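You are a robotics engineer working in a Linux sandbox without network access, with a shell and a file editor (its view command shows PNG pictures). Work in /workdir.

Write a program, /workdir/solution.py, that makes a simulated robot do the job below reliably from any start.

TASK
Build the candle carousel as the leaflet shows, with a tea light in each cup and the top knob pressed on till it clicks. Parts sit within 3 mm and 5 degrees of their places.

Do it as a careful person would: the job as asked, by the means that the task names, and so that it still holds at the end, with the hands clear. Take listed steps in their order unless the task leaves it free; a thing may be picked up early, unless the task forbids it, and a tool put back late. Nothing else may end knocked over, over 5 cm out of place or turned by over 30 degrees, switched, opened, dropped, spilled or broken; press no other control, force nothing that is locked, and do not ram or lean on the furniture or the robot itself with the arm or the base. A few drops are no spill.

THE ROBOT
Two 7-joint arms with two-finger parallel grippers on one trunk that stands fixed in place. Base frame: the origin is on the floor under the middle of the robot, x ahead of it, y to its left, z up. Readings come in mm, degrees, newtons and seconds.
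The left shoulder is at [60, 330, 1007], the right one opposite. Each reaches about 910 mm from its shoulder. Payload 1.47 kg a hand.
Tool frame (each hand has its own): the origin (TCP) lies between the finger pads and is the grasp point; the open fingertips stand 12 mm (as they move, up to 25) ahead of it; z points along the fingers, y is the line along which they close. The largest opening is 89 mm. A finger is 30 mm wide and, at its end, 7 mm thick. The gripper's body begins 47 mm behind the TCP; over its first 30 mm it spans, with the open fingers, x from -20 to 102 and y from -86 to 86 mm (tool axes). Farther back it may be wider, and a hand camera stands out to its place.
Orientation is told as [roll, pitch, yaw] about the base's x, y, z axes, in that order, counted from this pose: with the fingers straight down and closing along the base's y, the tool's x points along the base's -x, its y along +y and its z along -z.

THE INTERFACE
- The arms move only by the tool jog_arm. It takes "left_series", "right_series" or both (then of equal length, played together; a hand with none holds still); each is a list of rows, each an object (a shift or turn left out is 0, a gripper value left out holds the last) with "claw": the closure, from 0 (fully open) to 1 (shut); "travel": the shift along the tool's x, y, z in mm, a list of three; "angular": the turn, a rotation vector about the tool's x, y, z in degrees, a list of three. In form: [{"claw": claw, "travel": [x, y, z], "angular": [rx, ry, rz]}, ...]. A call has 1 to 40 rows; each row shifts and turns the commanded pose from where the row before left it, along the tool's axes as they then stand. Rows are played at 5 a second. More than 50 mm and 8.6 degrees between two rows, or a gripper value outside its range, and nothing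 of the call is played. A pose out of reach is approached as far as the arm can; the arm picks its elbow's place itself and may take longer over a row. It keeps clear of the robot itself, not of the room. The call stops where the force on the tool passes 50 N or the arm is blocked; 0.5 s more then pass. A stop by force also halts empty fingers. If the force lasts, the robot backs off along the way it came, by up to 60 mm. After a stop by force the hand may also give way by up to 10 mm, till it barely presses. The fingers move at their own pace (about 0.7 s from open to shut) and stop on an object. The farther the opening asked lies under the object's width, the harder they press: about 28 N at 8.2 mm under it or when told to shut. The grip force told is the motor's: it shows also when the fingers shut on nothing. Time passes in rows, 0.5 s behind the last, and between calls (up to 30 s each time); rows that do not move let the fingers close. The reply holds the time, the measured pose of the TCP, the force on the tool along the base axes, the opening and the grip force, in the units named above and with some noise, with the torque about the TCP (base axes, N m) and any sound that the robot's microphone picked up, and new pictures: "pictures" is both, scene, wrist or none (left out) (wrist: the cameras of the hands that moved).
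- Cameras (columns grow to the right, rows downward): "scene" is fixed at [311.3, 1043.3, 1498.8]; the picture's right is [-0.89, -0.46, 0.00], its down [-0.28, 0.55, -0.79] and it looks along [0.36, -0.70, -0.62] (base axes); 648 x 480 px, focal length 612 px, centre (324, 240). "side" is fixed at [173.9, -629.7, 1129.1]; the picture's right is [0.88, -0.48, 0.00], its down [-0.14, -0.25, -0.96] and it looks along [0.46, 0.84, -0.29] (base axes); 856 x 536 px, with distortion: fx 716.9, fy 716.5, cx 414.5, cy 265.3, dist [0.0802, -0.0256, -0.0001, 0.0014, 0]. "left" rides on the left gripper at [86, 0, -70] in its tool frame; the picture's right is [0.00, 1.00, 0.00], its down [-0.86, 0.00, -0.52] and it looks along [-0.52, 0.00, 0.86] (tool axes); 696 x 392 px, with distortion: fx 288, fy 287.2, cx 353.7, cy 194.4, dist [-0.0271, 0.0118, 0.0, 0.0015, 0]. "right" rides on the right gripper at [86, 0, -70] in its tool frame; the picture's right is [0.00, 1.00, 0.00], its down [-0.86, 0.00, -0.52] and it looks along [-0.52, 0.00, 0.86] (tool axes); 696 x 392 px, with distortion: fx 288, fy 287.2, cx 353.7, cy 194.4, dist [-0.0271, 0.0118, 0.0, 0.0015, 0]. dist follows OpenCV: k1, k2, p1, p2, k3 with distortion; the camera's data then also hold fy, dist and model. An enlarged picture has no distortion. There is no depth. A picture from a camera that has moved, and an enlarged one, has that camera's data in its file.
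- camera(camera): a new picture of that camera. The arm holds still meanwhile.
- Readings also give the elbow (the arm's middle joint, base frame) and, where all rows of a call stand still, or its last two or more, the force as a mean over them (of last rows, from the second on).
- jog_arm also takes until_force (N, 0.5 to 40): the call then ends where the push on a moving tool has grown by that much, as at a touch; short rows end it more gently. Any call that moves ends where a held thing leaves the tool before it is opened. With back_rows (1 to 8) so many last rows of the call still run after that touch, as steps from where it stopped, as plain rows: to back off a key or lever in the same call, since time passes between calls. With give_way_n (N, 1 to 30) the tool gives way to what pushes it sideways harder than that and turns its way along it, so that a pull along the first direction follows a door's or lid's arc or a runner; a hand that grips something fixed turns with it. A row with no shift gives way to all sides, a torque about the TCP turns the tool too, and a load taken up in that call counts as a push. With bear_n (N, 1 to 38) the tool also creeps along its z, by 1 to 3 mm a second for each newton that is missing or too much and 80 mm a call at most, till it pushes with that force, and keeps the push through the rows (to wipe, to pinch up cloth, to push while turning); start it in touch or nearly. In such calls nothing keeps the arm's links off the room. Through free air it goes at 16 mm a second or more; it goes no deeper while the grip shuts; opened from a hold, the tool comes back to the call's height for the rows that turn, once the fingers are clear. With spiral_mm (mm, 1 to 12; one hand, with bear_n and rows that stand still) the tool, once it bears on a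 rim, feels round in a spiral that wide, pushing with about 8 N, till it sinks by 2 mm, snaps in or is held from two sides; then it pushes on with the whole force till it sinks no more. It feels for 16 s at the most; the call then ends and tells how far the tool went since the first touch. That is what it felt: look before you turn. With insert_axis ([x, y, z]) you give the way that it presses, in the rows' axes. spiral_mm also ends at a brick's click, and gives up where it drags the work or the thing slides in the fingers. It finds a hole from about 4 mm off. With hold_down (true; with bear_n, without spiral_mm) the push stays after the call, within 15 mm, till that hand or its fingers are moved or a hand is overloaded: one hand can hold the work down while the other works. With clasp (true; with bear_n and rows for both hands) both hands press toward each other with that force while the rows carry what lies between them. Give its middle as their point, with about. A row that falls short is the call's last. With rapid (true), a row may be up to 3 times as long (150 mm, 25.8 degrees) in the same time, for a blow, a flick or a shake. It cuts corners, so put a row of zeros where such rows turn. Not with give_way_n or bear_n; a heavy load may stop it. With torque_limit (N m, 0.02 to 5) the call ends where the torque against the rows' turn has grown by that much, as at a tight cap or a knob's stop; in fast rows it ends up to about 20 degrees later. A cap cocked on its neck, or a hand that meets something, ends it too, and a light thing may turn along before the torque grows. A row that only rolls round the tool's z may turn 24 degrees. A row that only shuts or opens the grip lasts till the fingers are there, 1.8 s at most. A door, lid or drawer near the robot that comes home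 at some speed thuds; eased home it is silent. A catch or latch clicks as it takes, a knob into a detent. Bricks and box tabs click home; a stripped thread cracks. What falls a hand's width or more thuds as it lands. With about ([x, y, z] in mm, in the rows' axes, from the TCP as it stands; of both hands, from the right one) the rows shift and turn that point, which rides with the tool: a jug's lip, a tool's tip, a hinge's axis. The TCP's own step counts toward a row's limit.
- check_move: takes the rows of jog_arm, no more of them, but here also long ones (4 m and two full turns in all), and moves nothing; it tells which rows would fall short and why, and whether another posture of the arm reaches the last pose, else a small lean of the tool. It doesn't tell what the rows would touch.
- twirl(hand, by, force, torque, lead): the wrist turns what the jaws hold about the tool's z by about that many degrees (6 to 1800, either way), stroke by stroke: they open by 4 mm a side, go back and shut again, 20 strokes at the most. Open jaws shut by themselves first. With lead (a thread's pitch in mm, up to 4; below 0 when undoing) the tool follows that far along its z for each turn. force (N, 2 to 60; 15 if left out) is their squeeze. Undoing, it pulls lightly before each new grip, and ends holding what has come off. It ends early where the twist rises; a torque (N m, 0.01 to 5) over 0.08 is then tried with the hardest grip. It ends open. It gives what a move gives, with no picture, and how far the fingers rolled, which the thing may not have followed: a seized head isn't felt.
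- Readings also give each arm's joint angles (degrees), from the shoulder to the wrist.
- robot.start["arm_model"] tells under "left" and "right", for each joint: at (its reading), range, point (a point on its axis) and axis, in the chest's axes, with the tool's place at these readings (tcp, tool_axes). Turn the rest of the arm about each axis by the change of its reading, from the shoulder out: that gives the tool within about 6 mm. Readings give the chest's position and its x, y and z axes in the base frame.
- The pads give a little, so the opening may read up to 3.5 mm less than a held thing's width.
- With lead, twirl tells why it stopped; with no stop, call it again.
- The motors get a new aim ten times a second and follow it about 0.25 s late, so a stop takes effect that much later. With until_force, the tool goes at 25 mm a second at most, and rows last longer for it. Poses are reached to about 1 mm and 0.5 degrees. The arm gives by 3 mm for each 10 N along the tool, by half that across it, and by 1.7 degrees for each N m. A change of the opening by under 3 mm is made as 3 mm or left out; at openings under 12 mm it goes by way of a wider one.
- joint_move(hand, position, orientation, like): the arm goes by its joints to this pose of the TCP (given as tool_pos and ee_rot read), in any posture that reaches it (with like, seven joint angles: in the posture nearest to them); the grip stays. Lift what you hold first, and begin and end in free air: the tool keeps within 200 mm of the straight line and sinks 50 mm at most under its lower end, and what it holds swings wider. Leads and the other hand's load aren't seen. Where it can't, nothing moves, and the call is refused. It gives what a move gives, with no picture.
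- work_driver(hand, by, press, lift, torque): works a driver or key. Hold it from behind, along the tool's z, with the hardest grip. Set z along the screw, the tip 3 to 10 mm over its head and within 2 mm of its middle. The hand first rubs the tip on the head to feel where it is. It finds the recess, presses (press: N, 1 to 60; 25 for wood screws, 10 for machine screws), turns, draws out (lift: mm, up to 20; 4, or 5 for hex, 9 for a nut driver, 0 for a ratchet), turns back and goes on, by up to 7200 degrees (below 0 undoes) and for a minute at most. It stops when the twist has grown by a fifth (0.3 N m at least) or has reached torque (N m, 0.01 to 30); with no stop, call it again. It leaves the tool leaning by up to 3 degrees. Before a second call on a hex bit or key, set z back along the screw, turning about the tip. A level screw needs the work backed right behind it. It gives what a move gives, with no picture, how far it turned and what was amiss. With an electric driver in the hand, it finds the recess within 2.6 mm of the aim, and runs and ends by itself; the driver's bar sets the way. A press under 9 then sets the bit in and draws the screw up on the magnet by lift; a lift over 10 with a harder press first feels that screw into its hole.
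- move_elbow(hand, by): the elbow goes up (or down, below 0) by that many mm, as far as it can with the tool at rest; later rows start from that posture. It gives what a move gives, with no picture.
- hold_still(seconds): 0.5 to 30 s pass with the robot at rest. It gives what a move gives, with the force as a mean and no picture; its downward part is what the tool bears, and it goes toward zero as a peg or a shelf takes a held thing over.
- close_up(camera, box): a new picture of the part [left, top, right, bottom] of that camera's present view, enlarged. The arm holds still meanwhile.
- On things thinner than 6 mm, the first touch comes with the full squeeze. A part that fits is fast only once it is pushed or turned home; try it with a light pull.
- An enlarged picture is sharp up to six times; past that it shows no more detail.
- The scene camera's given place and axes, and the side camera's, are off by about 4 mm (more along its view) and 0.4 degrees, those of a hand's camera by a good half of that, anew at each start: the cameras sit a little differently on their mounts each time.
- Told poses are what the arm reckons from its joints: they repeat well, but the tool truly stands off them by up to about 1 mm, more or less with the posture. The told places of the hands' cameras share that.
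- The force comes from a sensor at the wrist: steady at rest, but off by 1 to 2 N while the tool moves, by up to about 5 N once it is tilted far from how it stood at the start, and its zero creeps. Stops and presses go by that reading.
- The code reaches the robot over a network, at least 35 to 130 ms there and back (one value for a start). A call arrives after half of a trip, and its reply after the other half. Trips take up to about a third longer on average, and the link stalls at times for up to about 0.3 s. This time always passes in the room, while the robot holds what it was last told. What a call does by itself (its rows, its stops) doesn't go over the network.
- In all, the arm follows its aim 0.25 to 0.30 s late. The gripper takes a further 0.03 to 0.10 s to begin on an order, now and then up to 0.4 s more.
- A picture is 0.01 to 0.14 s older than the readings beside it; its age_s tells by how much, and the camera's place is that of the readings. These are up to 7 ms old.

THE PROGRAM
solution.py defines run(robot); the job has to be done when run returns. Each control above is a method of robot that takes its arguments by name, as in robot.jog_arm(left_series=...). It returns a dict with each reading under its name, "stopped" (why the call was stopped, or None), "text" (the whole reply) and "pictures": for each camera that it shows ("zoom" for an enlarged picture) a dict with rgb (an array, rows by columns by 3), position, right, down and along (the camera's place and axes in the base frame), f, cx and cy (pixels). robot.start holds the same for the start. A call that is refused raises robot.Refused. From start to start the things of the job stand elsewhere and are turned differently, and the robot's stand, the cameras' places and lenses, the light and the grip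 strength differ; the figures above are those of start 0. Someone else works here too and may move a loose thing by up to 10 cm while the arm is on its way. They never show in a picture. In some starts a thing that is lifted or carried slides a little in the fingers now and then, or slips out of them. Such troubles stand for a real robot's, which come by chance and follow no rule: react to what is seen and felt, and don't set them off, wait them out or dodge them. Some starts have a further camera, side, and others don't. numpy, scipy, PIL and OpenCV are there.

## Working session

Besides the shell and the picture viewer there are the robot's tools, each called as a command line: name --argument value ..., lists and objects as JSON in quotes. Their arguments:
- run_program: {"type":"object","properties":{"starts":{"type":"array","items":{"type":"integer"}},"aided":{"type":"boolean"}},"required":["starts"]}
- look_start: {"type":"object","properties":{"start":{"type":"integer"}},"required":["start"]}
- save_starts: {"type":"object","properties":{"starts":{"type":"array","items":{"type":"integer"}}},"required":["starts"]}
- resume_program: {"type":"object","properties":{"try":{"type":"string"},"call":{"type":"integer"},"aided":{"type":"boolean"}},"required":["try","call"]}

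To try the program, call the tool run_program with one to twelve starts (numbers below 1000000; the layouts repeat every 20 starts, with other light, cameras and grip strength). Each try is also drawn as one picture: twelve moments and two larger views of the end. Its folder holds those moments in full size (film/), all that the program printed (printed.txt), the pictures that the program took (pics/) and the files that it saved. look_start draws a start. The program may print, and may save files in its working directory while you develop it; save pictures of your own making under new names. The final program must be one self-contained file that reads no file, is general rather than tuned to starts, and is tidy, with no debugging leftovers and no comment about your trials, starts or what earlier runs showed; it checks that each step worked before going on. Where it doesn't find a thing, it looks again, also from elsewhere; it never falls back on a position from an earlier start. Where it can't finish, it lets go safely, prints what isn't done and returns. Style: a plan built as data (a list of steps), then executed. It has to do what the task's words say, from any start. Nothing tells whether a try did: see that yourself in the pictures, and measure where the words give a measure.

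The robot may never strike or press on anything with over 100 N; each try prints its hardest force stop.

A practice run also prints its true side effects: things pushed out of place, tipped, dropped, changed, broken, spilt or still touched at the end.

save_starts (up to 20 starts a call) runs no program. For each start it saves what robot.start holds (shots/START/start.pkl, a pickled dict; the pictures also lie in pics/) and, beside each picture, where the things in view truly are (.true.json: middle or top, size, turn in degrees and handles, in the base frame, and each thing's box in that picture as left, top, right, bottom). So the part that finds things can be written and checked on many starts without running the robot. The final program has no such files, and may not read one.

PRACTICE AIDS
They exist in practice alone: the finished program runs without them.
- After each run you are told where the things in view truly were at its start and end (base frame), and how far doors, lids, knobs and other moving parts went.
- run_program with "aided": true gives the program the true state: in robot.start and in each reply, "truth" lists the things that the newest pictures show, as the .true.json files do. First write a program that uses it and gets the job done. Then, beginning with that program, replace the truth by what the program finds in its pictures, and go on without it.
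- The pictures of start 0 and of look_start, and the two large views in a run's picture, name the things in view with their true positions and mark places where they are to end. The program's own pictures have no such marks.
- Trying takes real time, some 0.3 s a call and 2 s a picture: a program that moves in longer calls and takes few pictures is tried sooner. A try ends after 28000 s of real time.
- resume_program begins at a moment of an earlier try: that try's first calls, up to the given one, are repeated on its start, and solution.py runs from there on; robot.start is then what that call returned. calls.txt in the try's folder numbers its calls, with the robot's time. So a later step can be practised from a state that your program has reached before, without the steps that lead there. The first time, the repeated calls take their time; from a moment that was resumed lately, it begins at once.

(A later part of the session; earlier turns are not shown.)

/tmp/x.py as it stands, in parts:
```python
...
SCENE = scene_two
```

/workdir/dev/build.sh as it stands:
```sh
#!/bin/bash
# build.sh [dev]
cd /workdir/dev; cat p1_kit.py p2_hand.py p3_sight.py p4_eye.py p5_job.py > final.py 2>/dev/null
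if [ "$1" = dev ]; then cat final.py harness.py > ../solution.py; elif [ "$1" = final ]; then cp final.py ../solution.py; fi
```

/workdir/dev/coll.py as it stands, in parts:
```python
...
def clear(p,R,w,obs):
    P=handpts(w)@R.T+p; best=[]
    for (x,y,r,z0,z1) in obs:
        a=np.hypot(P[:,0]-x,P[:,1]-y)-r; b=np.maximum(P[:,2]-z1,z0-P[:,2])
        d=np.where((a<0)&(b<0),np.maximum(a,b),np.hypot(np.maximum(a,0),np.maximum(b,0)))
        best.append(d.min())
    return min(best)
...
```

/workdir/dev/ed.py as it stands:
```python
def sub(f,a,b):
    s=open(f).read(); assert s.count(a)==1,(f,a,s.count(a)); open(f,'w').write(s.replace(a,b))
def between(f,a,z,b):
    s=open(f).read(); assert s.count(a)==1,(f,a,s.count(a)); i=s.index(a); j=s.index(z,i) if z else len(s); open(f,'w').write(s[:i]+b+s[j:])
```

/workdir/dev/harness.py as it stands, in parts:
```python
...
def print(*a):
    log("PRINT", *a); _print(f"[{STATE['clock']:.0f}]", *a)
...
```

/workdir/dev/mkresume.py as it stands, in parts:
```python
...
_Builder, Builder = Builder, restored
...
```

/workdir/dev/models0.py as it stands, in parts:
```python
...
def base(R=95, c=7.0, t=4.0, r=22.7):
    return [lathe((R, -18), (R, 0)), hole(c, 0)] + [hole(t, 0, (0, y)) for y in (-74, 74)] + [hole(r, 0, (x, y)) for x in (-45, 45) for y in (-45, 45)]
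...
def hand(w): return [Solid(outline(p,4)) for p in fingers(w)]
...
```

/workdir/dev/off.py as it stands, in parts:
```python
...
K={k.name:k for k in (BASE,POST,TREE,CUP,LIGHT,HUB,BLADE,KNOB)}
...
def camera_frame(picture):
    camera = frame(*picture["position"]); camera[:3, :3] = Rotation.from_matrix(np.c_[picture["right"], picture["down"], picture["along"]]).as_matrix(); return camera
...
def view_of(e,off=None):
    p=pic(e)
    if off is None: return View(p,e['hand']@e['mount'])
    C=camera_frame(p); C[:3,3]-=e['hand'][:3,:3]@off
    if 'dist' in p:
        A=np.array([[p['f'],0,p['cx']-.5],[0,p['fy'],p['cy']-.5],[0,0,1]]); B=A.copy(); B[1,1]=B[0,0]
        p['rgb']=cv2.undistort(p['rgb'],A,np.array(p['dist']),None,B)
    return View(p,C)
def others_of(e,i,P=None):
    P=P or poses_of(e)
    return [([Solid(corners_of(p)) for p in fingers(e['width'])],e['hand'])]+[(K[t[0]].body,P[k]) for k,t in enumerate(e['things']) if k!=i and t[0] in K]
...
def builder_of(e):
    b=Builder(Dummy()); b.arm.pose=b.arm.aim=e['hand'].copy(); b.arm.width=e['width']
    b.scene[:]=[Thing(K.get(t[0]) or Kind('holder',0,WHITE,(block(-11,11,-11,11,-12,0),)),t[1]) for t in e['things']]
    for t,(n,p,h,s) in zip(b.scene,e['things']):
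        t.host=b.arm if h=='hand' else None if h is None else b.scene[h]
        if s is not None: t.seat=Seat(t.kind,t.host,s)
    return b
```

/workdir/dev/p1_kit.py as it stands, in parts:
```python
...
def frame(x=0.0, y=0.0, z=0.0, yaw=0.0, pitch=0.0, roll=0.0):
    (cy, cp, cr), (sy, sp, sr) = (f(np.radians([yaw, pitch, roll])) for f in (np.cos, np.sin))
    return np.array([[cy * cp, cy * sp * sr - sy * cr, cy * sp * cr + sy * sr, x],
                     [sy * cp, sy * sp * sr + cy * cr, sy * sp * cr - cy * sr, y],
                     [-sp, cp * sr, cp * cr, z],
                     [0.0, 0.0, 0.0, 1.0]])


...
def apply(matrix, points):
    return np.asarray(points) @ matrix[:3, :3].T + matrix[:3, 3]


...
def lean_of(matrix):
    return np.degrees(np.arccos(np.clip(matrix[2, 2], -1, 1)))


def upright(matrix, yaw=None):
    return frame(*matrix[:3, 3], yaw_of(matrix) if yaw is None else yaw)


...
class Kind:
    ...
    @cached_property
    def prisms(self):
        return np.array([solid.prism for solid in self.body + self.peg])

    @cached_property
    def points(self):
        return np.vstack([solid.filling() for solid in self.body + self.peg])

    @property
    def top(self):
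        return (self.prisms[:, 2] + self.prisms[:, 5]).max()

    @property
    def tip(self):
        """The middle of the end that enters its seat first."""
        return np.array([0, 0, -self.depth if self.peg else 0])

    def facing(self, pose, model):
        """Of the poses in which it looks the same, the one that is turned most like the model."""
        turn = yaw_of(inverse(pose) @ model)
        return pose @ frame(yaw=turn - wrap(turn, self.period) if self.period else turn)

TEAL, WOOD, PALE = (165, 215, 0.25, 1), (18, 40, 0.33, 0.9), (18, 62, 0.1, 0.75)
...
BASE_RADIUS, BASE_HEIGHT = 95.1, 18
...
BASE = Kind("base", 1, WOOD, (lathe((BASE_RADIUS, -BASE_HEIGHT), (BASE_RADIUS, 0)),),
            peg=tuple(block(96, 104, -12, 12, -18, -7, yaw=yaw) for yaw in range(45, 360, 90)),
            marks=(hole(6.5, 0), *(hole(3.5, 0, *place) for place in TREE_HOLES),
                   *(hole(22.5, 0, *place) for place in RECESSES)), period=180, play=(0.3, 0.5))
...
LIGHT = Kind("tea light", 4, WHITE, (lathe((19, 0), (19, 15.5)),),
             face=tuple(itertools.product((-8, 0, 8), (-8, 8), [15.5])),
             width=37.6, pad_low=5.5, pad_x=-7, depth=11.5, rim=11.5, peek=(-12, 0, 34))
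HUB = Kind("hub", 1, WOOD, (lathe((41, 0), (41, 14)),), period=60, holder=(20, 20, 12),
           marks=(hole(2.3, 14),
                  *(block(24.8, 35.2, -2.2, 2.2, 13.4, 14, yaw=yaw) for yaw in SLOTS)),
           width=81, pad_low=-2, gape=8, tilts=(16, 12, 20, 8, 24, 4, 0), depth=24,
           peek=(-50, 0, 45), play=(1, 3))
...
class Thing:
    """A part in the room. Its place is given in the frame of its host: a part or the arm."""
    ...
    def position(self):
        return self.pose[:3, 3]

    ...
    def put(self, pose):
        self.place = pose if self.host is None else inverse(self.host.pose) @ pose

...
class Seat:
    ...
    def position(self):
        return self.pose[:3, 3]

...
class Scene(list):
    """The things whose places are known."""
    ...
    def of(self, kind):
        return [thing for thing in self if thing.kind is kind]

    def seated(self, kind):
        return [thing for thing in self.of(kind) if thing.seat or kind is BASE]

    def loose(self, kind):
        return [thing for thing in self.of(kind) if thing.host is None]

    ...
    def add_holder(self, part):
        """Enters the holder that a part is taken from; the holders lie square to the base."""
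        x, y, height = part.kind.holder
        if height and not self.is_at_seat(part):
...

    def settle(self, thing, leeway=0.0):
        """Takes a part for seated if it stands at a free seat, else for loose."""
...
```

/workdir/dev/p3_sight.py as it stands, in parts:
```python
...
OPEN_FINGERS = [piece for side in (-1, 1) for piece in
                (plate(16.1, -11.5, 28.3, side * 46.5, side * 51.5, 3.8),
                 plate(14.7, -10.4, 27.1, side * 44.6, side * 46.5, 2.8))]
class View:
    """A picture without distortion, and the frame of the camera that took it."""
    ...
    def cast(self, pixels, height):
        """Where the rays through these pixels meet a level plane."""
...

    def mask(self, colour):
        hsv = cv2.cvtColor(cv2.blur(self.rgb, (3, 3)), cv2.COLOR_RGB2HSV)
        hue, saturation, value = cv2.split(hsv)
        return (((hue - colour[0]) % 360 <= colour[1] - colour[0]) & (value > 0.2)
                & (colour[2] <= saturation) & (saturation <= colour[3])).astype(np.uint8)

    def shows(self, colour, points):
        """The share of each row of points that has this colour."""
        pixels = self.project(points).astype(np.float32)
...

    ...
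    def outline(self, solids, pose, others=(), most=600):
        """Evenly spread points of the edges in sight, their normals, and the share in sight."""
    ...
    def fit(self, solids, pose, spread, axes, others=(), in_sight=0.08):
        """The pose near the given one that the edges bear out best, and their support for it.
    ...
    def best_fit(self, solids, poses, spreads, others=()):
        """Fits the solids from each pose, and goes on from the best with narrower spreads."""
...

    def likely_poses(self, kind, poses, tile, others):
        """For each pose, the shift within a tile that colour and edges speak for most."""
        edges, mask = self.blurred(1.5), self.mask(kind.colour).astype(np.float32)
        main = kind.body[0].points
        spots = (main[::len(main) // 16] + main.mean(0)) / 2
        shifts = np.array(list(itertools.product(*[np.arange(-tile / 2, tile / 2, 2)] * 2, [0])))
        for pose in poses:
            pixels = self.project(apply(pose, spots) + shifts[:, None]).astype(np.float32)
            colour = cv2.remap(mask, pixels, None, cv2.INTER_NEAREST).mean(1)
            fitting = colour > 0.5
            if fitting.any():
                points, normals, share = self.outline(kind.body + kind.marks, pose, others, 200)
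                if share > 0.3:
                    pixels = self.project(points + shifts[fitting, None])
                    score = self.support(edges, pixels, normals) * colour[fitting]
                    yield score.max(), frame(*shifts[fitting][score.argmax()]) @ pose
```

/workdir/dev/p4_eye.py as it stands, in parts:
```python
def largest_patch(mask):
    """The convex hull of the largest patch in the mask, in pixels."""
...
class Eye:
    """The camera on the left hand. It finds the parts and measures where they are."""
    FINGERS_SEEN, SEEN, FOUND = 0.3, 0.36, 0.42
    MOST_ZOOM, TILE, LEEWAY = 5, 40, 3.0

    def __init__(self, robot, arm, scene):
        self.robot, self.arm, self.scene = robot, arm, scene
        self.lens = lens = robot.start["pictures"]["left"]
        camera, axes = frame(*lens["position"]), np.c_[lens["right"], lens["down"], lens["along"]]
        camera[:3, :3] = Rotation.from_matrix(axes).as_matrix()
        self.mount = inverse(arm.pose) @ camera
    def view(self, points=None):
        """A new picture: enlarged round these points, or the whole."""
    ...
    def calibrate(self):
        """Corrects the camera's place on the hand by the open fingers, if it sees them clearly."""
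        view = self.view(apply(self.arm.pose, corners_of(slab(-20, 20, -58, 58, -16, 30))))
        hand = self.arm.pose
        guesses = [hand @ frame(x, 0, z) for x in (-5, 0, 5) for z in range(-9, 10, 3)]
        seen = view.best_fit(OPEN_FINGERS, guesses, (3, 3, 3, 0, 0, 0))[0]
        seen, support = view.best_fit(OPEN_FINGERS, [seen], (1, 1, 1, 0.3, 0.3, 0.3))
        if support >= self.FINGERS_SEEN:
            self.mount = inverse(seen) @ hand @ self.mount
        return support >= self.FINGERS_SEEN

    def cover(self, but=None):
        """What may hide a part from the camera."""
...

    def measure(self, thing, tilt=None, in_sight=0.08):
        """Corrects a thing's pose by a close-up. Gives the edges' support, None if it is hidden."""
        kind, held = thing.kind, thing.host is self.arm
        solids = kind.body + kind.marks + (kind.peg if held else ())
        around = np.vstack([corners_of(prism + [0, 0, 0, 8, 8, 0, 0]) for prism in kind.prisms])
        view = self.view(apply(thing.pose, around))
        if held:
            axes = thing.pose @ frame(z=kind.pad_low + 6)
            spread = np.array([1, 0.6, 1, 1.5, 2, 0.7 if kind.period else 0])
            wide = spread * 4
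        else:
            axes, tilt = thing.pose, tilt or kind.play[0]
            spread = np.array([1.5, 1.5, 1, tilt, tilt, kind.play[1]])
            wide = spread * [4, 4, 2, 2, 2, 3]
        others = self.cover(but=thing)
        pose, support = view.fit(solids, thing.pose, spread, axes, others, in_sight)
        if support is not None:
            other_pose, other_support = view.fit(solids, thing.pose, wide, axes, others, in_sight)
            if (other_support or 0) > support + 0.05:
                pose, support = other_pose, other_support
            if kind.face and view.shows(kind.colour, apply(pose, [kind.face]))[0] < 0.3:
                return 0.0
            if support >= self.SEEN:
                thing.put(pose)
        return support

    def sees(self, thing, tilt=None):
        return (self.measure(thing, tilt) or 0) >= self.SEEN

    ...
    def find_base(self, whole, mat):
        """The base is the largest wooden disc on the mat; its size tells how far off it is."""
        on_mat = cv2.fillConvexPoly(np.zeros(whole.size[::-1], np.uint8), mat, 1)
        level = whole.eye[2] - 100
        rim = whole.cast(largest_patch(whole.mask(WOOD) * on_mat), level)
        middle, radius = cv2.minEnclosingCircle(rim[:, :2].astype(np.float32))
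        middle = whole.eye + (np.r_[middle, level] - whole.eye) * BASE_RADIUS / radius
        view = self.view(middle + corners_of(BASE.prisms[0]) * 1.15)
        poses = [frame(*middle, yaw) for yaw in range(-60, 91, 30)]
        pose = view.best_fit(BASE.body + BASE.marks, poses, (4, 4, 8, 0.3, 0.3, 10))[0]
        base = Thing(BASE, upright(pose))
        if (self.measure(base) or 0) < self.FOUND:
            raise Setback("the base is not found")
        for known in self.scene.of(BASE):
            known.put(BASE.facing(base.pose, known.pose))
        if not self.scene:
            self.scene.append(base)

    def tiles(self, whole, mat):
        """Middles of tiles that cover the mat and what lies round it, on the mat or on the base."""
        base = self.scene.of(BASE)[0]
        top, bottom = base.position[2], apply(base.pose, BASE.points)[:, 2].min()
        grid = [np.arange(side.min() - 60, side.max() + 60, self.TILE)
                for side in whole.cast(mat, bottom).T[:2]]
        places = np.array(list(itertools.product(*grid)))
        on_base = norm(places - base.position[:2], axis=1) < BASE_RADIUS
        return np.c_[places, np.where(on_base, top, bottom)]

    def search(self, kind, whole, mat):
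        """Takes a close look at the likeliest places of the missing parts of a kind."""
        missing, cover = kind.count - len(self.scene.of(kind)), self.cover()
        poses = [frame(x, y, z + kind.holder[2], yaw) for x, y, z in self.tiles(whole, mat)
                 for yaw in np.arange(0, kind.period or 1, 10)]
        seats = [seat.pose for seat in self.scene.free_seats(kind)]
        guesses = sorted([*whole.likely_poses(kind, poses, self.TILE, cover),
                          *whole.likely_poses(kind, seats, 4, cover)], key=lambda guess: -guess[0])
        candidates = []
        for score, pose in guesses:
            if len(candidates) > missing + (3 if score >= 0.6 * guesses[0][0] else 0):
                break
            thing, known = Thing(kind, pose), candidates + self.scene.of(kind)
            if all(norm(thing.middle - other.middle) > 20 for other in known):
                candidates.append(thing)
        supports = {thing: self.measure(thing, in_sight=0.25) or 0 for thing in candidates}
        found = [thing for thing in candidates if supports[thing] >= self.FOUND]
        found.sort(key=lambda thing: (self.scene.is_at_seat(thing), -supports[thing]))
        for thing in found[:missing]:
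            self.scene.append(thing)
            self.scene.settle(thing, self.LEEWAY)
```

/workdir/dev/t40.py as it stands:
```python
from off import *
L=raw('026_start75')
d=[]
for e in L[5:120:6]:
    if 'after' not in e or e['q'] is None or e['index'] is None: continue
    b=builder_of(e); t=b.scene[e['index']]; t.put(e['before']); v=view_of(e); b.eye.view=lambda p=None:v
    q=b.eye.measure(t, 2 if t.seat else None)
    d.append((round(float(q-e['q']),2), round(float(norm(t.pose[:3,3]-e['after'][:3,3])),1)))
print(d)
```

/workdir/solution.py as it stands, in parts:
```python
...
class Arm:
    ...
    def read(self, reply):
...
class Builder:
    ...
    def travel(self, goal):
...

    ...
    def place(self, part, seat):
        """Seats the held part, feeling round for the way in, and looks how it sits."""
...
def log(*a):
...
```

```bash
cd /workdir/dev && python - <<'E'
from ed import sub, between
f='p4_eye.py'
sub(f,'''        seen = view.best_fit(OPEN_FINGERS, guesses, (3, 3, 3, 0, 0, 0))[0]
        seen, support = view.best_fit(OPEN_FINGERS, [seen], (1, 1, 1, 0.3, 0.3, 0.3))
''','''        spreads = [(3, 3, 3, 0, 0, 0), (1, 1, 1, 0.3, 0.3, 0.3)]
        seen, support = view.best_fit(OPEN_FINGERS, guesses, spreads)
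''')
sub(f,'poses, (4, 4, 8, 0.3, 0.3, 10))[0]','poses, [(4, 4, 8, 0.3, 0.3, 10)])[0]')
E
./build.sh; cat > t44.py <<'E'
from off import *
def fit_leaning(v,kind,pose,cover,mode):
    solids=kind.body+kind.marks
    if mode==0:
        poses=[pose]+[upright(pose)@frame(z=up,yaw=yaw,pitch=lean)@frame(yaw=-yaw) for up,lean in ((0,18),(10,40)) for yaw in range(0,360,45)]
        return v.best_fit(solids,poses,[(5,5,6,9,9,8),(4,4,6,6,6,4),(2,2,4,3,3,2),(2,2,4,3,3,2)],cover)
    if mode==1:
        mid=frame(z=kind.top/2); ray=v.eye-pose[:3,3]; ray/=ray[2]
        poses=[pose]+[frame(*ray*up)@upright(pose@mid)@frame(yaw=yaw,pitch=lean)@frame(yaw=-yaw)@inverse(mid) for up in (-4,12) for lean,n in ((0,1),(22,6),(48,10)) for yaw in np.arange(n)*360/n]
        return v.best_fit(solids,poses,[(5,5,5,8,8,8),(4,4,5,5,5,4),(2,2,4,3,3,2),(2,2,4,3,3,2)],cover)
mode=int(sys.argv[1])
for run in ('029_start76','030_start76'):
    L=raw(run); far=[i for i,e in enumerate(L) if e['tag'][0]=='far']; whole=[i for i,e in enumerate(L) if e['tag'][0]=='whole']; near_=[i for i,e in enumerate(L) if e['tag'][0]=='near']
    for n,i in enumerate(far):
        e=L[i]; w=L[whole[n//4]]; kind=HUB if n%4==3 else LIGHT
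        tr=min([t for t in L[whole[0]]['truth'] if kind.name in t['name']],key=lambda t:norm(t['centre']-e['aim']))
        b=builder_of(e); W=view_of(w); mat=largest_patch(W.mask(TEAL))
        poses=[frame(x,y,z+kind.holder[2],yaw) for x,y,z in b.eye.tiles(W,mat) for yaw in np.arange(0,kind.period or 1,10)]
        G=sorted(W.likely_poses(kind,poses,40,b.eye.cover()),key=lambda g:-g[0])
        near=[(k,s,p) for k,(s,p) in enumerate(G) if norm(p[:2,3]-tr['centre'][:2])<25]
        if not near: continue
        k,s,p=near[0]; v=view_of(e); t0=time.time()
        pose,q=fit_leaning(v,kind,p,b.eye.cover(),mode); dt=time.time()-t0
        e2=L[near_[n%4]]; b2=builder_of(e2); v2=view_of(e2); t=Thing(kind,pose); b2.eye.view=lambda pts=None:v2; q2=b2.eye.measure(t)
        pose3,q3=fit_leaning(v2,kind,pose,b2.eye.cover(),mode)
        f=lambda P:f"{(apply(P,[0,0,kind.top/2])-tr['centre']).round()} {round(lean_of(P))}"
        print(run[:3],i,'tilt',tr['tilt'],'far',round(q,2),f(pose),'| near',round(q2,2),f(t.pose),'|',round(q3,2),f(pose3),round(dt),flush=True)
E
(python t44.py 0 > /tmp/0.txt & python t44.py 1 > /tmp/1.txt; wait; cat /tmp/0.txt; echo; cat /tmp/1.txt)
```

```text
029 13 tilt 48 far 0.73 [-1. -0. -4.] 49 | near 0.67 [-1. -0. -2.] 48 | 0.7 [-1. -0. -2.] 48 3
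029 14 tilt 0 far 0.87 [-1.  1.  3.] 0 | near 0.86 [0. 0. 2.] 0 | 0.87 [0. 0. 2.] 0 3
029 15 tilt 51 far 0.66 [ 0. -4. -7.] 44 | near 0.11 [ 0. -4. -7.] 44 | 0.52 [ 1.  3. -1.] 51 3
029 16 tilt 14 far 0.58 [ 1. -0.  2.] 13 | near 0.69 [-1.  0.  0.] 13 | 0.7 [-1.  0.  0.] 13 8
029 18 tilt 48 far 0.76 [-0.  1. -2.] 49 | near 0.67 [-1. -0. -1.] 48 | 0.69 [-1. -0. -2.] 48 3
029 19 tilt 0 far 0.81 [-1.  1.  3.] 1 | near 0.84 [0. 0. 2.] 1 | 0.86 [0. 0. 2.] 0 3
029 20 tilt 51 far 0.66 [-0.  2.  0.] 51 | near 0.51 [ 1.  2. -1.] 51 | 0.52 [ 1.  3. -1.] 51 3
030 13 tilt 41 far 0.67 [ 0. -0. -1.] 41 | near 0.74 [-0.  0. -1.] 41 | 0.75 [ 0.  1. -1.] 42 3
030 14 tilt 20 far 0.77 [-2.  0. -3.] 12 | near 0.24 [-2.  0. -3.] 12 | 0.74 [-1.  1. -1.] 20 3
030 15 tilt 0 far 0.55 [-2. -7. -6.] 0 | near 0.58 [-1.  1. -1.] 0 | 0.59 [-1.  1. -0.] 1 3
030 16 tilt 14 far 0.61 [ 1. -0.  0.] 14 | near 0.76 [-0.  0. -0.] 14 | 0.76 [-1.  0. -1.] 14 8
030 18 tilt 41 far 0.7 [1. 1. 0.] 41 | near 0.72 [-0.  0. -1.] 41 | 0.75 [-0.  1. -1.] 42 3
030 19 tilt 20 far 0.79 [-0.  2. -1.] 19 | near 0.72 [-1.  1. -1.] 20 | 0.74 [-1.  1. -1.] 20 3
030 20 tilt 0 far 0.65 [-1.  1. -1.] 1 | near 0.59 [-0.  1. -0.] 1 | 0.59 [-0.  1. -0.] 1 3

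029 13 tilt 48 far 0.74 [-1. -0. -3.] 49 | near 0.67 [-1. -0. -1.] 48 | 0.7 [-1. -0. -2.] 48 5
029 14 tilt 0 far 0.87 [-1.  1.  2.] 0 | near 0.86 [0. 0. 2.] 0 | 0.87 [0. 0. 2.] 0 5
029 15 tilt 51 far 0.67 [-1.  3.  1.] 51 | near 0.48 [ 1.  2. -0.] 51 | 0.52 [ 1.  3. -1.] 51 7
029 16 tilt 14 far 0.58 [1. 0. 1.] 13 | near 0.7 [-1.  0.  0.] 13 | 0.7 [-1.  0.  0.] 13 17
029 18 tilt 48 far 0.76 [-0.  1. -2.] 49 | near 0.67 [-1. -0. -1.] 48 | 0.7 [-1. -0. -2.] 48 6
029 19 tilt 0 far 0.81 [-1.  1.  3.] 1 | near 0.84 [0. 0. 2.] 1 | 0.86 [0. 0. 2.] 0 5
029 20 tilt 51 far 0.68 [-0.  2.  0.] 51 | near 0.51 [ 1.  2. -1.] 51 | 0.52 [ 1.  3. -1.] 51 7
030 13 tilt 41 far 0.68 [ 0. -0. -1.] 41 | near 0.74 [-0.  0. -1.] 41 | 0.75 [-0.  1. -1.] 42 6
030 14 tilt 20 far 0.78 [-2.  1. -4.] 7 | near 0.26 [-2.  1. -4.] 7 | 0.74 [-1.  1. -1.] 20 6
030 15 tilt 0 far 0.58 [-2. -1. -2.] 1 | near 0.58 [-0.  1. -0.] 1 | 0.6 [-0.  1. -0.] 1 7
030 16 tilt 14 far 0.61 [ 1. -0.  0.] 14 | near 0.76 [-0.  0. -0.] 14 | 0.76 [-1.  0. -1.] 14 13
030 18 tilt 41 far 0.7 [1. 1. 1.] 41 | near 0.73 [-0.  0. -1.] 41 | 0.75 [-0.  1. -1.] 42 5
030 19 tilt 20 far 0.79 [-0.  2. -1.] 20 | near 0.72 [-1.  1. -1.] 20 | 0.74 [-1.  1. -1.] 20 6
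030 20 tilt 0 far 0.65 [-1.  1. -1.] 1 | near 0.59 [-0.  1. -0.] 1 | 0.6 [-0.  1. -0.] 1 7
```

```bash
cd /workdir/dev && python - <<'E'
from ed import sub, between
f='p3_sight.py'
sub(f,'''    def likely_poses(self''','''    def fit_leaning(self, solids, pose, others):
        """Fits a part near this pose that may lean any way, or lie on top of another."""
        poses = [upright(pose) @ frame(z=up, yaw=yaw, pitch=lean) @ frame(yaw=-yaw)
                 for up, lean in ((0, 18), (10, 40)) for yaw in range(0, 360, 45)]
        spreads = [(5, 5, 6, 9, 9, 8), (4, 4, 6, 6, 6, 4)] + 2 * [(2, 2, 4, 3, 3, 2)]
        return self.best_fit(solids, [pose] + poses, spreads, others)

    def likely_poses(self''')
E
./build.sh; cat > t45.py <<'E'
from off import *
import glob
runs=sorted(p.split('/')[-1] for p in glob.glob('/workdir/runs/02[567]_*'))[int(sys.argv[1])::2]
for run in runs:
    out=[]
    for i,e in enumerate(raw(run)):
        if e.get('q') is None or e['held'] or e['q']>=0.55: continue
        k=K[e['tag'][1]]
        if k.peg or (e['index'] is not None and e['things'][e['index']][2] is not None): continue
        v=view_of(e); pose,q=v.fit_leaning(k.body+k.marks,e['before'],others_of(e,e['index']))
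        share=v.outline(k.body+k.marks,pose,others_of(e,e['index']))[2]
        face=v.shows(k.colour, apply(pose,[k.face]))[0] if k.face else 1
        out.append(f"{i}{e['tag'][0][0]}:{k.name[:3]} {e['q']:.2f}>{q:.2f}"+(f" (l{lean_of(pose):.0f} sh{share:.1f} f{face:.1f} {pose[:3,3].round()})" if q>.45 else ''))
    print(run[4:],'; '.join(out),flush=True)
E
(timeout 560 python t45.py 0 > /tmp/0.txt & timeout 560 python t45.py 1 > /tmp/1.txt; wait; cat /tmp/0.txt /tmp/1.txt)
```

```text
start58 11s:cup 0.36>0.43; 12s:cup 0.39>0.47 (l15 sh1.0 f1.0 [679. 294. 747.]); 17s:tea 0.04>0.17; 19s:hub 0.13>0.65 (l49 sh0.6 f1.0 [475. -28. 737.]); 30s:kno -0.01>0.04; 31s:kno 0.08>0.29
start60 11s:cup 0.36>0.43; 16s:tea 0.03>0.17; 17s:tea 0.34>0.47 (l22 sh0.9 f1.0 [767. 291. 749.]); 19s:hub 0.12>0.86 (l40 sh0.6 f1.0 [ 478. -148.  751.]); 179s:kno 0.37>0.63 (l27 sh1.0 f1.0 [607. 281. 725.]); 181s:kno 0.21>0.36; 182s:kno 0.19>0.27; 183s:kno 0.23>0.27; 204s:kno 0.44>0.60 (l21 sh1.0 f1.0 [609. 271. 724.]); 205s:kno 0.20>0.39; 206s:kno 0.19>0.28; 207p:kno 0.52>0.60 (l16 sh1.0 f1.0 [607. 280. 723.]); 208p:kno 0.47>0.53 (l11 sh1.0 f1.0 [609. 278. 722.]); 230s:kno 0.20>0.51 (l21 sh0.4 f1.0 [715. 329. 751.]); 272c:kno 0.38>0.63 (l17 sh1.0 f1.0 [611. 269. 724.]); 293c:kno 0.46>0.61 (l16 sh1.0 f1.0 [610. 263. 723.]); 356c:kno 0.39>0.61 (l27 sh1.0 f1.0 [610. 271. 725.]); 377c:kno 0.49>0.62 (l17 sh1.0 f1.0 [611. 262. 722.])
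start62 11s:cup 0.37>0.43; 16s:tea 0.06>0.18; 18s:hub 0.11>0.61 (l50 sh0.7 f1.0 [477. 581. 744.]); 57p:cup 0.03>0.33
start64 11s:cup 0.45>0.51 (l15 sh1.0 f1.0 [681. 294. 748.]); 12s:cup 0.43>0.44; 13s:cup 0.40>0.45 (l29 sh1.0 f1.0 [769. 294. 748.]); 18s:tea 0.05>0.21; 19s:tea 0.35>0.49 (l29 sh1.0 f1.0 [767. 298. 752.]); 21s:hub 0.13>0.58 (l49 sh0.8 f1.0 [479. -18. 746.])
start66 11s:cup 0.36>0.41; 12s:cup 0.39>0.42; 17s:tea 0.05>0.18; 19s:hub 0.12>0.35
start68 11s:cup 0.38>0.42; 12s:cup 0.40>0.45; 13s:cup 0.42>0.49 (l15 sh1.0 f1.0 [679. 294. 747.]); 18s:tea 0.06>0.21; 19s:tea 0.33>0.47 (l21 sh0.9 f1.0 [765. 292. 747.]); 21s:hub 0.11>0.76 (l41 sh0.5 f1.0 [ 478. -141.  751.])
start70 11s:cup 0.36>0.43; 12s:cup 0.41>0.48 (l15 sh1.0 f1.0 [680. 294. 747.]); 13s:cup 0.41>0.47 (l22 sh1.0 f1.0 [679. 204. 744.]); 14s:cup 0.39>0.43; 19s:tea 0.04>0.19; 20s:tea 0.33>0.47 (l22 sh0.9 f1.0 [767. 292. 747.]); 22s:hub 0.10>0.30
start72 12s:cup 0.35>0.41; 13s:cup 0.38>0.41; 18s:tea 0.04>0.18; 20s:hub 0.09>0.77 (l49 sh0.7 f1.0 [476. -20. 742.]); 31s:kno -0.01>0.25
start74 11s:cup 0.35>0.40; 12s:cup 0.40>0.47 (l14 sh1.0 f1.0 [680. 294. 747.]); 13s:cup 0.38>0.40; 14s:cup 0.40>0.47 (l17 sh1.0 f1.0 [680. 205. 741.]); 19s:tea 0.03>0.22; 21s:hub 0.11>0.82 (l41 sh0.6 f1.0 [ 480. -141.  752.]); 32s:kno -0.01>0.31
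start76 12s:cup 0.37>0.43; 13s:cup 0.42>0.48 (l13 sh1.0 f1.0 [680. 294. 747.]); 18s:tea -0.03>0.19; 20s:hub 0.10>0.15
start78 12s:cup 0.47>0.52 (l22 sh1.0 f1.0 [680. 204. 745.]); 17s:tea 0.01>0.20; 18s:tea 0.36>0.49 (l22 sh0.9 f1.0 [767. 292. 747.]); 20s:hub 0.10>0.18
start80 11s:cup 0.35>0.39; 12s:cup 0.38>0.42; 13s:cup 0.40>0.47 (l15 sh1.0 f1.0 [680. 294. 748.]); 18s:tea 0.04>0.19; 20s:hub 0.10>0.14
start82 12s:cup 0.05>0.07; 17s:tea 0.04>0.20; 19s:hub 0.09>0.60 (l50 sh0.6 f1.0 [479. 580. 747.]); 29s:kno -0.01>0.21
start84 11s:cup 0.40>0.43; 12s:cup 0.39>0.47 (l13 sh1.0 f1.0 [679. 294. 747.]); 13s:cup 0.37>0.43; 18s:tea 0.05>0.18; 20s:hub 0.15>0.70 (l51 sh0.7 f1.0 [477. 567. 746.])
start86 12s:cup 0.39>0.44; 17s:tea 0.05>0.20; 19s:hub 0.11>0.14
start59 11s:cup 0.03>0.07; 16s:tea 0.04>0.19; 18s:hub 0.09>0.74 (l49 sh0.7 f1.0 [481. -15. 750.]); 28s:kno -0.01>0.28
start61 11s:cup 0.37>0.43; 12s:cup 0.41>0.42; 13s:cup 0.38>0.44; 14s:cup 0.36>0.45; 19s:tea 0.05>0.18; 20s:tea 0.33>0.46 (l22 sh0.9 f1.0 [767. 293. 747.]); 22s:hub 0.11>0.66 (l47 sh0.6 f1.0 [477. 610. 740.])
start63 11s:cup 0.34>0.41; 12s:cup 0.38>0.42; 17s:tea 0.04>0.19; 19s:hub 0.11>0.68 (l47 sh0.6 f1.0 [480. -35. 749.])
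start65 11s:cup 0.37>0.42; 12s:cup 0.39>0.48 (l13 sh1.0 f1.0 [680. 294. 747.]); 13s:cup 0.40>0.42; 14s:cup 0.37>0.45; 19s:tea 0.04>0.17; 21s:hub 0.11>0.70 (l50 sh0.7 f1.0 [480. 580. 748.])
start67 12s:cup 0.04>0.09; 13s:cup 0.43>0.44; 18s:tea 0.04>0.20; 20s:hub 0.12>0.72 (l51 sh0.6 f1.0 [478. 564. 748.]); 59p:cup 0.01>0.42
start69 11s:cup 0.36>0.42; 16s:tea 0.04>0.19; 17s:tea 0.32>0.48 (l22 sh0.9 f1.0 [767. 292. 747.]); 19s:hub 0.11>0.75 (l40 sh0.6 f1.0 [ 478. -142.  751.])
start71 11s:cup 0.38>0.43; 16s:tea 0.04>0.18; 18s:hub 0.11>0.62 (l50 sh0.6 f1.0 [479. 581. 746.]); 65p:cup 0.04>0.54 (l60 sh1.0 f1.0 [704. -51. 749.])
start73 11s:cup 0.35>0.42; 12s:cup 0.40>0.48 (l13 sh1.0 f1.0 [680. 293. 748.]); 13s:cup 0.37>0.42; 18s:tea 0.04>0.18; 20s:hub 0.12>0.69 (l51 sh0.7 f1.0 [479. 562. 750.])
start75 11s:cup 0.38>0.43; 16s:tea 0.05>0.19; 18s:hub 0.10>0.75 (l49 sh0.8 f1.0 [478. -18. 742.]); 28s:kno -0.01>0.07; 30s:kno 0.08>0.27; 67p:cup 0.03>0.53 (l49 sh1.0 f1.0 [700. -49. 734.]); 89s:cup 0.43>0.45 (l2 sh0.8 f1.0 [677. 290. 742.])
start77 11s:cup 0.36>0.42; 12s:cup 0.41>0.44; 13s:cup 0.44>0.48 (l14 sh1.0 f1.0 [680. 294. 747.]); 18s:tea 0.04>0.18; 20s:hub 0.11>0.87 (l40 sh0.6 f1.0 [ 479. -143.  751.])
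start79 11s:cup 0.40>0.45; 12s:cup 0.43>0.48 (l20 sh1.0 f1.0 [680. 205. 749.]); 13s:cup 0.41>0.42; 18s:tea -0.02>0.20; 20s:hub 0.15>0.68 (l51 sh0.6 f1.0 [478. 564. 749.]); 55p:cup 0.01>0.25
start81 11s:cup 0.41>0.41; 16s:tea 0.04>0.18; 18s:hub 0.10>0.88 (l40 sh0.5 f1.0 [ 478. -146.  749.]); 29s:kno 0.08>0.19
start83 11s:cup 0.37>0.43; 12s:cup 0.40>0.42; 13s:cup 0.40>0.47 (l15 sh1.0 f1.0 [681. 294. 748.]); 18s:tea 0.04>0.18; 20s:hub 0.10>0.60 (l49 sh0.6 f1.0 [481. -14. 752.])
start85 11s:cup 0.35>0.41; 16s:tea -0.00>0.19; 18s:hub 0.10>0.63 (l51 sh0.6 f1.0 [478. 564. 747.]); 29s:kno 0.00>0.25; 58p:cup 0.03>0.42
start87 11s:cup 0.41>0.48 (l15 sh1.0 f1.0 [680. 295. 748.]); 12s:cup 0.35>0.41; 13s:cup 0.41>0.44; 14s:cup 0.40>0.45; 19s:tea 0.04>0.19; 21s:hub 0.10>0.58 (l49 sh0.6 f1.0 [477. -19. 742.])
```

```bash
cd /workdir/dev && cat > t46.py <<'E'
import re,glob,collections,numpy as np
TRUE={'post':[(795,95)],'tree':[(795,17),(795,-47)],'cup':[(705,y) for y in (100,25,-50,-125)],'tea light':[(615,y) for y in (100,25,-50,-125)],'hub':[(695,605)],'blade':[(x,y) for x in (580,710) for y in (395,463,531)],'knob':[(587,250)]}
T=collections.defaultdict(list);J=collections.defaultdict(list);Late=collections.defaultdict(list)
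for f in sorted(glob.glob('/workdir/runs/02[1567]*/out.txt')):
    for l in open(f):
        m=re.search(r'\[\s*(\S+) #\d+\]\s+see#\d+ search (.*?) q=(\S+) at \[(.*?)\]',l)
        if not m or m.group(3)=='None': continue
        p=np.array(m.group(4).split(),float); k=m.group(2); q=float(m.group(3))
        d=min(np.hypot(*(p[:2]-t)) for t in TRUE[k])
        (Late if float(m.group(1))>70 else T if d<5 else J)[k].append(q)
for k in TRUE: print(k,len(T[k]),np.sort(T[k])[:5],'junk',np.sort(J[k])[::-1][:5],'late',np.sort(Late[k])[::-1][:24])
E
python t46.py
```

```text
post 43 [0.52 0.53 0.53 0.53 0.53] junk [0.4 0.4 0.4 0.4 0.4] late [0.22 0.22 0.15 0.15 0.15 0.14 0.14 0.14 0.14 0.14 0.14 0.14 0.14 0.14
 0.13 0.13 0.13 0.13 0.13 0.13 0.13 0.13 0.12 0.12]
tree 87 [0.7  0.71 0.71 0.71 0.71] junk [] late []
cup 168 [0.56 0.56 0.56 0.56 0.56] junk [0.47 0.45 0.44 0.43 0.43] late [0.66 0.62 0.61 0.61 0.61 0.6  0.58 0.43 0.41]
tea light 168 [0.55 0.55 0.56 0.56 0.56] junk [0.36 0.35 0.35 0.35 0.34] late [0.84 0.84 0.61 0.61 0.6  0.57 0.44 0.17 0.15 0.15]
hub 42 [0.7 0.7 0.7 0.7 0.7] junk [0.15 0.15 0.14 0.13 0.13] late []
blade 252 [0.55 0.55 0.55 0.56 0.56] junk [0.26 0.23 0.19 0.19 0.18] late []
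knob 42 [0.84 0.84 0.84 0.84 0.85] junk [ 0.08  0.08  0.08 -0.   -0.  ] late [0.89 0.87 0.72 0.67 0.66 0.57 0.44 0.38 0.37 0.29 0.25 0.23 0.21 0.2
 0.2  0.19 0.19 0.19 0.09 0.09 0.06]
```

```bash
cd /workdir/dev && grep -H -E "search tea light q=0.4" ../runs/02[1567]*/out.txt | cut -c1-170; grep -h "search post" ../runs/01[789]*/out.txt | awk '{for(i=1;i<=NF;i++) if($i~/^q=0.[4-9]/) print $i}' | sort | uniq -c | tr '\n' ' '; cat > t47.py <<'E'
from off import *
import glob
D=[]
for run in sorted(p.split('/')[-1] for p in glob.glob('/workdir/runs/02[1567]_*')):
    L=raw(run); i=next((i for i,e in enumerate(L) if e['tag'][0]=='fingers'),None)
    if i is None: continue
    e=L[i]; hand=e['hand']; C=camera_frame(e['pic']); v=View(pic(e),C)
    guesses=[hand@frame(x,0,z) for x in (-5,0,5) for z in range(-9,10,3)]
    a=v.best_fit(OPEN_FINGERS,guesses,[(3,3,3,0,0,0)])[0]; a,qa=v.best_fit(OPEN_FINGERS,[a],[(1,1,1,.3,.3,.3)])
    b,qb=v.best_fit(OPEN_FINGERS,guesses,[(3,3,3,0,0,0),(1,1,1,.3,.3,.3)])
    D.append((round(float(norm(a[:3,3]-b[:3,3])),1),round(float(qb-qa),2)))
    del L; import logs; logs._C.clear()
print(D)
E
timeout 560 python t47.py
```

```text
../runs/021_start57/out.txt:[ 371.7 #272]     see#101 search tea light q=0.44 at [768.5 201.9 745.6] lean 0.1 d [ 2.7 -0.1  1.3  0.1 -0.   0. ]
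      1 q=0.4       1 q=0.42       2 q=0.51       1 q=0.52       6 q=0.53       2 q=0.54       4 q=0.55       5 q=0.56       2 q=0.57       1 q=0.58       6 q=0.59       1 q=0.6 [(0.0, 0.0), (0.0, 0.0), (0.0, 0.0), (0.0, 0.0), (0.0, 0.0), (0.0, 0.0), (0.0, 0.0), (0.0, 0.0), (0.0, 0.0), (0.0, 0.0), (0.0, 0.0), (0.0, 0.0), (0.0, 0.0), (0.0, 0.0), (0.0, 0.0), (0.0, 0.0), (0.0, 0.0), (0.0, 0.0), (0.0, 0.0), (0.0, 0.0), (0.0, 0.0), (0.0, 0.0), (0.0, 0.0), (0.0, 0.0), (0.0, 0.0), (0.0, 0.0), (0.0, 0.0), (0.0, 0.0), (0.0, 0.0), (0.0, 0.0), (0.0, 0.0), (0.0, 0.0), (0.0, 0.0), (0.0, 0.0), (0.0, 0.0), (0.0, 0.0), (0.0, 0.0), (0.0, 0.0), (0.0, 0.0), (0.0, 0.0), (0.0, 0.0), (0.0, 0.0)]
```

```bash
cd /workdir/dev && python - <<'E'
from ed import sub, between
f='p4_eye.py'
sub(f,'FINGERS_SEEN, SEEN, FOUND = 0.3, 0.36, 0.42','FINGERS_SEEN, SEEN, FOUND, CLEARLY_SEEN = 0.3, 0.36, 0.48, 0.55')
between(f,'''        if support is not None:
            other_pose''','    def sees(self','''        if support is None:
            return None
        other_pose, other_support = view.fit(solids, thing.pose, wide, axes, others, in_sight)
        if (other_support or 0) > support + 0.05:
            pose, support = other_pose, other_support
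        if kind.is_flat and thing.host is None and support < self.CLEARLY_SEEN:
            other_pose, other_support = view.fit_leaning(solids, thing.pose, others)
            if other_support >= self.CLEARLY_SEEN and view.looks_onto(other_pose):
                pose, support = other_pose, other_support
        if kind.face and view.shows(kind.colour, apply(pose, [kind.face]))[0] < 0.3:
            return 0.0
        if support >= self.SEEN:
            thing.put(pose)
        return support

''')
between(f,'''        candidates = []
''',None,'''        tried = Scene()
        for _, pose in guesses:
            if len(self.scene.of(kind)) == kind.count or len(tried) > missing + 3:
                break
            thing = Thing(kind, pose)
            if not tried.has(thing) and not self.scene.has(thing):
                tried.append(thing)
                support = self.measure(thing, in_sight=0.25) or 0
                if support >= self.FOUND and not self.scene.has(thing):
                    self.scene.append(thing)
                    self.scene.settle(thing, self.LEEWAY)


''')
sub(f,'''        base = self.scene.of(BASE)[0]
        top, bottom = base.position[2], apply(base.pose, BASE.points)[:, 2].min()
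''','''        base, table = self.scene.of(BASE)[0].position, self.scene.table
''')
sub(f,'whole.cast(mat, bottom)','whole.cast(mat, table)')
sub(f,'''        on_base = norm(places - base.position[:2], axis=1) < BASE_RADIUS
        return np.c_[places, np.where(on_base, top, bottom)]
''','''        on_base = norm(places - base[:2], axis=1) < BASE_RADIUS
        return np.c_[places, np.where(on_base, base[2], table)]
''')
f='p3_sight.py'
sub(f,'''    def mask(self, colour):''','''    def looks_onto(self, pose):
        """Whether it sees the top of a part at this pose from above rather than edge on."""
        eye = apply(inverse(pose), self.eye)
        return eye[2] > 0.4 * norm(eye)

    def mask(self, colour):''')
f='p1_kit.py'
sub(f,'''    @property
    def tip(self):''','''    @property
    def is_flat(self):
        return self.top < self.width / 2

    @property
    def tip(self):''')
sub(f,'''    def seated(self, kind):''','''    def has(self, thing):
        """Whether a thing of its kind is known at its place."""
        return any(norm(thing.middle - other.middle) < 20 for other in self.of(thing.kind))

    def seated(self, kind):''')
sub(f,'width=81, pad_low=-2, gape=8,','width=81, pad_low=3, pad_x=-5, gape=8,')
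E
grep -n "is_at_seat" p*.py
cat > exp_lean2.py <<'E'
_run1 = _run
def _run(robot):
    b = Builder(robot)
    known = [Thing(t.kind, t.pose) for t in b.scene.loose(LIGHT) + b.scene.loose(HUB)]
    b.scene.add_holder(known[-1]); b.scene.pop()
    SCENE(b)
    log('INJECTED')
    b.travel(b.lookouts[0])
    globals()['Builder'] = lambda r: b
    _run0(robot)
E
(echo "_run0 = _run"; cat exp_lean.py exp_lean2.py; echo "SCENE = scene_one") > /tmp/x.py; python mkresume.py 027_start76 79 /tmp/x.py; python -c "import ast;ast.parse(open('../solution.py').read())"; python t40.py
```

```text
p1_kit.py:350:    def is_at_seat(self, thing):
p1_kit.py:357:        if height and not self.is_at_seat(part):
call 235
[(-0.0, 0.0), (0.0, 0.0), (-0.0, 0.0), (-0.0, 0.0), (-0.0, 0.0), (-0.0, 0.0), (-0.01, 0.1), (0.0, 0.0), (-0.0, 0.1), (-0.0, 0.0), (-0.0, 0.0), (-0.0, 0.0), (-0.0, 0.0), (-0.0, 0.0)]
```

resume_program --try "027_start76" --call 235

```text
start 76: the program ran to its end; ended at 1470 s after 719 calls; force stops 0; side effects: none; picture: runs/031_start76/film.png
truly, at the start (base frame, mm): carousel post middle [795.0, 95.0, 823.0], turned -90.0 degrees; wooden tree middle [795.0, 17.0, 760.0], turned -90.0 degrees; wooden tree middle [795.0, -47.0, 760.0], turned -90.0 degrees; candle cup middle [705.0, 100.0, 732.0], turned -90.0 degrees; tea light middle [615.0, 100.0, 734.0], turned -90.0 degrees; candle cup middle [705.0, 25.0, 732.0], turned -90.0 degrees; tea light middle [615.0, 25.0, 734.0], turned -90.0 degrees; candle cup middle [705.0, -50.0, 732.0], turned -90.0 degrees; tea light middle [615.0, -50.0, 734.0], turned -90.0 degrees; candle cup middle [705.0, -125.0, 732.0], turned -90.0 degrees; tea light middle [615.0, -125.0, 734.0], turned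 -90.0 degrees; fan hub middle [695.0, 605.0, 745.0], turned -90.0 degrees; fan blade middle [618.0, 395.0, 742.0], turned 0.0 degrees; fan blade middle [618.0, 463.0, 742.0], turned 0.0 degrees; fan blade middle [618.0, 531.0, 742.0], turned 0.0 degrees; fan blade middle [748.0, 395.0, 742.0], turned 0.0 degrees
truly, at the end (base frame, mm): carousel post middle [725.0, 250.0, 827.0], turned -78.0 degrees; wooden tree middle [726.0, 176.0, 766.0], turned -51.0 degrees; wooden tree middle [724.0, 325.0, 766.0], turned -83.0 degrees; candle cup middle [771.0, 206.0, 745.0], turned 31.0 degrees; tea light middle [681.0, 295.0, 748.0], turned 120.0 degrees; candle cup middle [770.0, 296.0, 745.0], turned -45.0 degrees; tea light middle [680.0, 205.0, 748.0], turned -49.0 degrees; candle cup middle [681.0, 205.0, 745.0], turned -58.0 degrees; tea light middle [771.0, 207.0, 748.0], turned -148.0 degrees; candle cup middle [680.0, 295.0, 745.0], turned -38.0 degrees; tea light middle [770.0, 296.0, 748.0], turned -133.0 degrees; fan hub middle [725.0, 250.0, 906.0], turned 33.0 degrees; fan blade middle [665.0, 282.0, 915.0], turned 153.0 degrees; fan blade middle [668.0, 213.0, 915.0], turned -147.0 degrees; fan blade middle [722.0, 318.0, 915.0], turned 92.0 degrees; fan blade middle [786.0, 219.0, 915.0], turned -27.0 degrees
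[556] fit tea light 2: the tea light is no longer where it was
[620] fit tea light 2: the tea light is not between the fingers
[727] fit tea light 2: the tea light is no longer where it was
[838] fit tea light 3: the tea light is not between the fingers
[885] fit tea light 3: no free way for the hand
[935] fit tea light 3: the tea light is no longer where it was
[1027] fit tea light 4: the tea light is no longer where it was
[1470] The carousel is built, and its knob has clicked.
```

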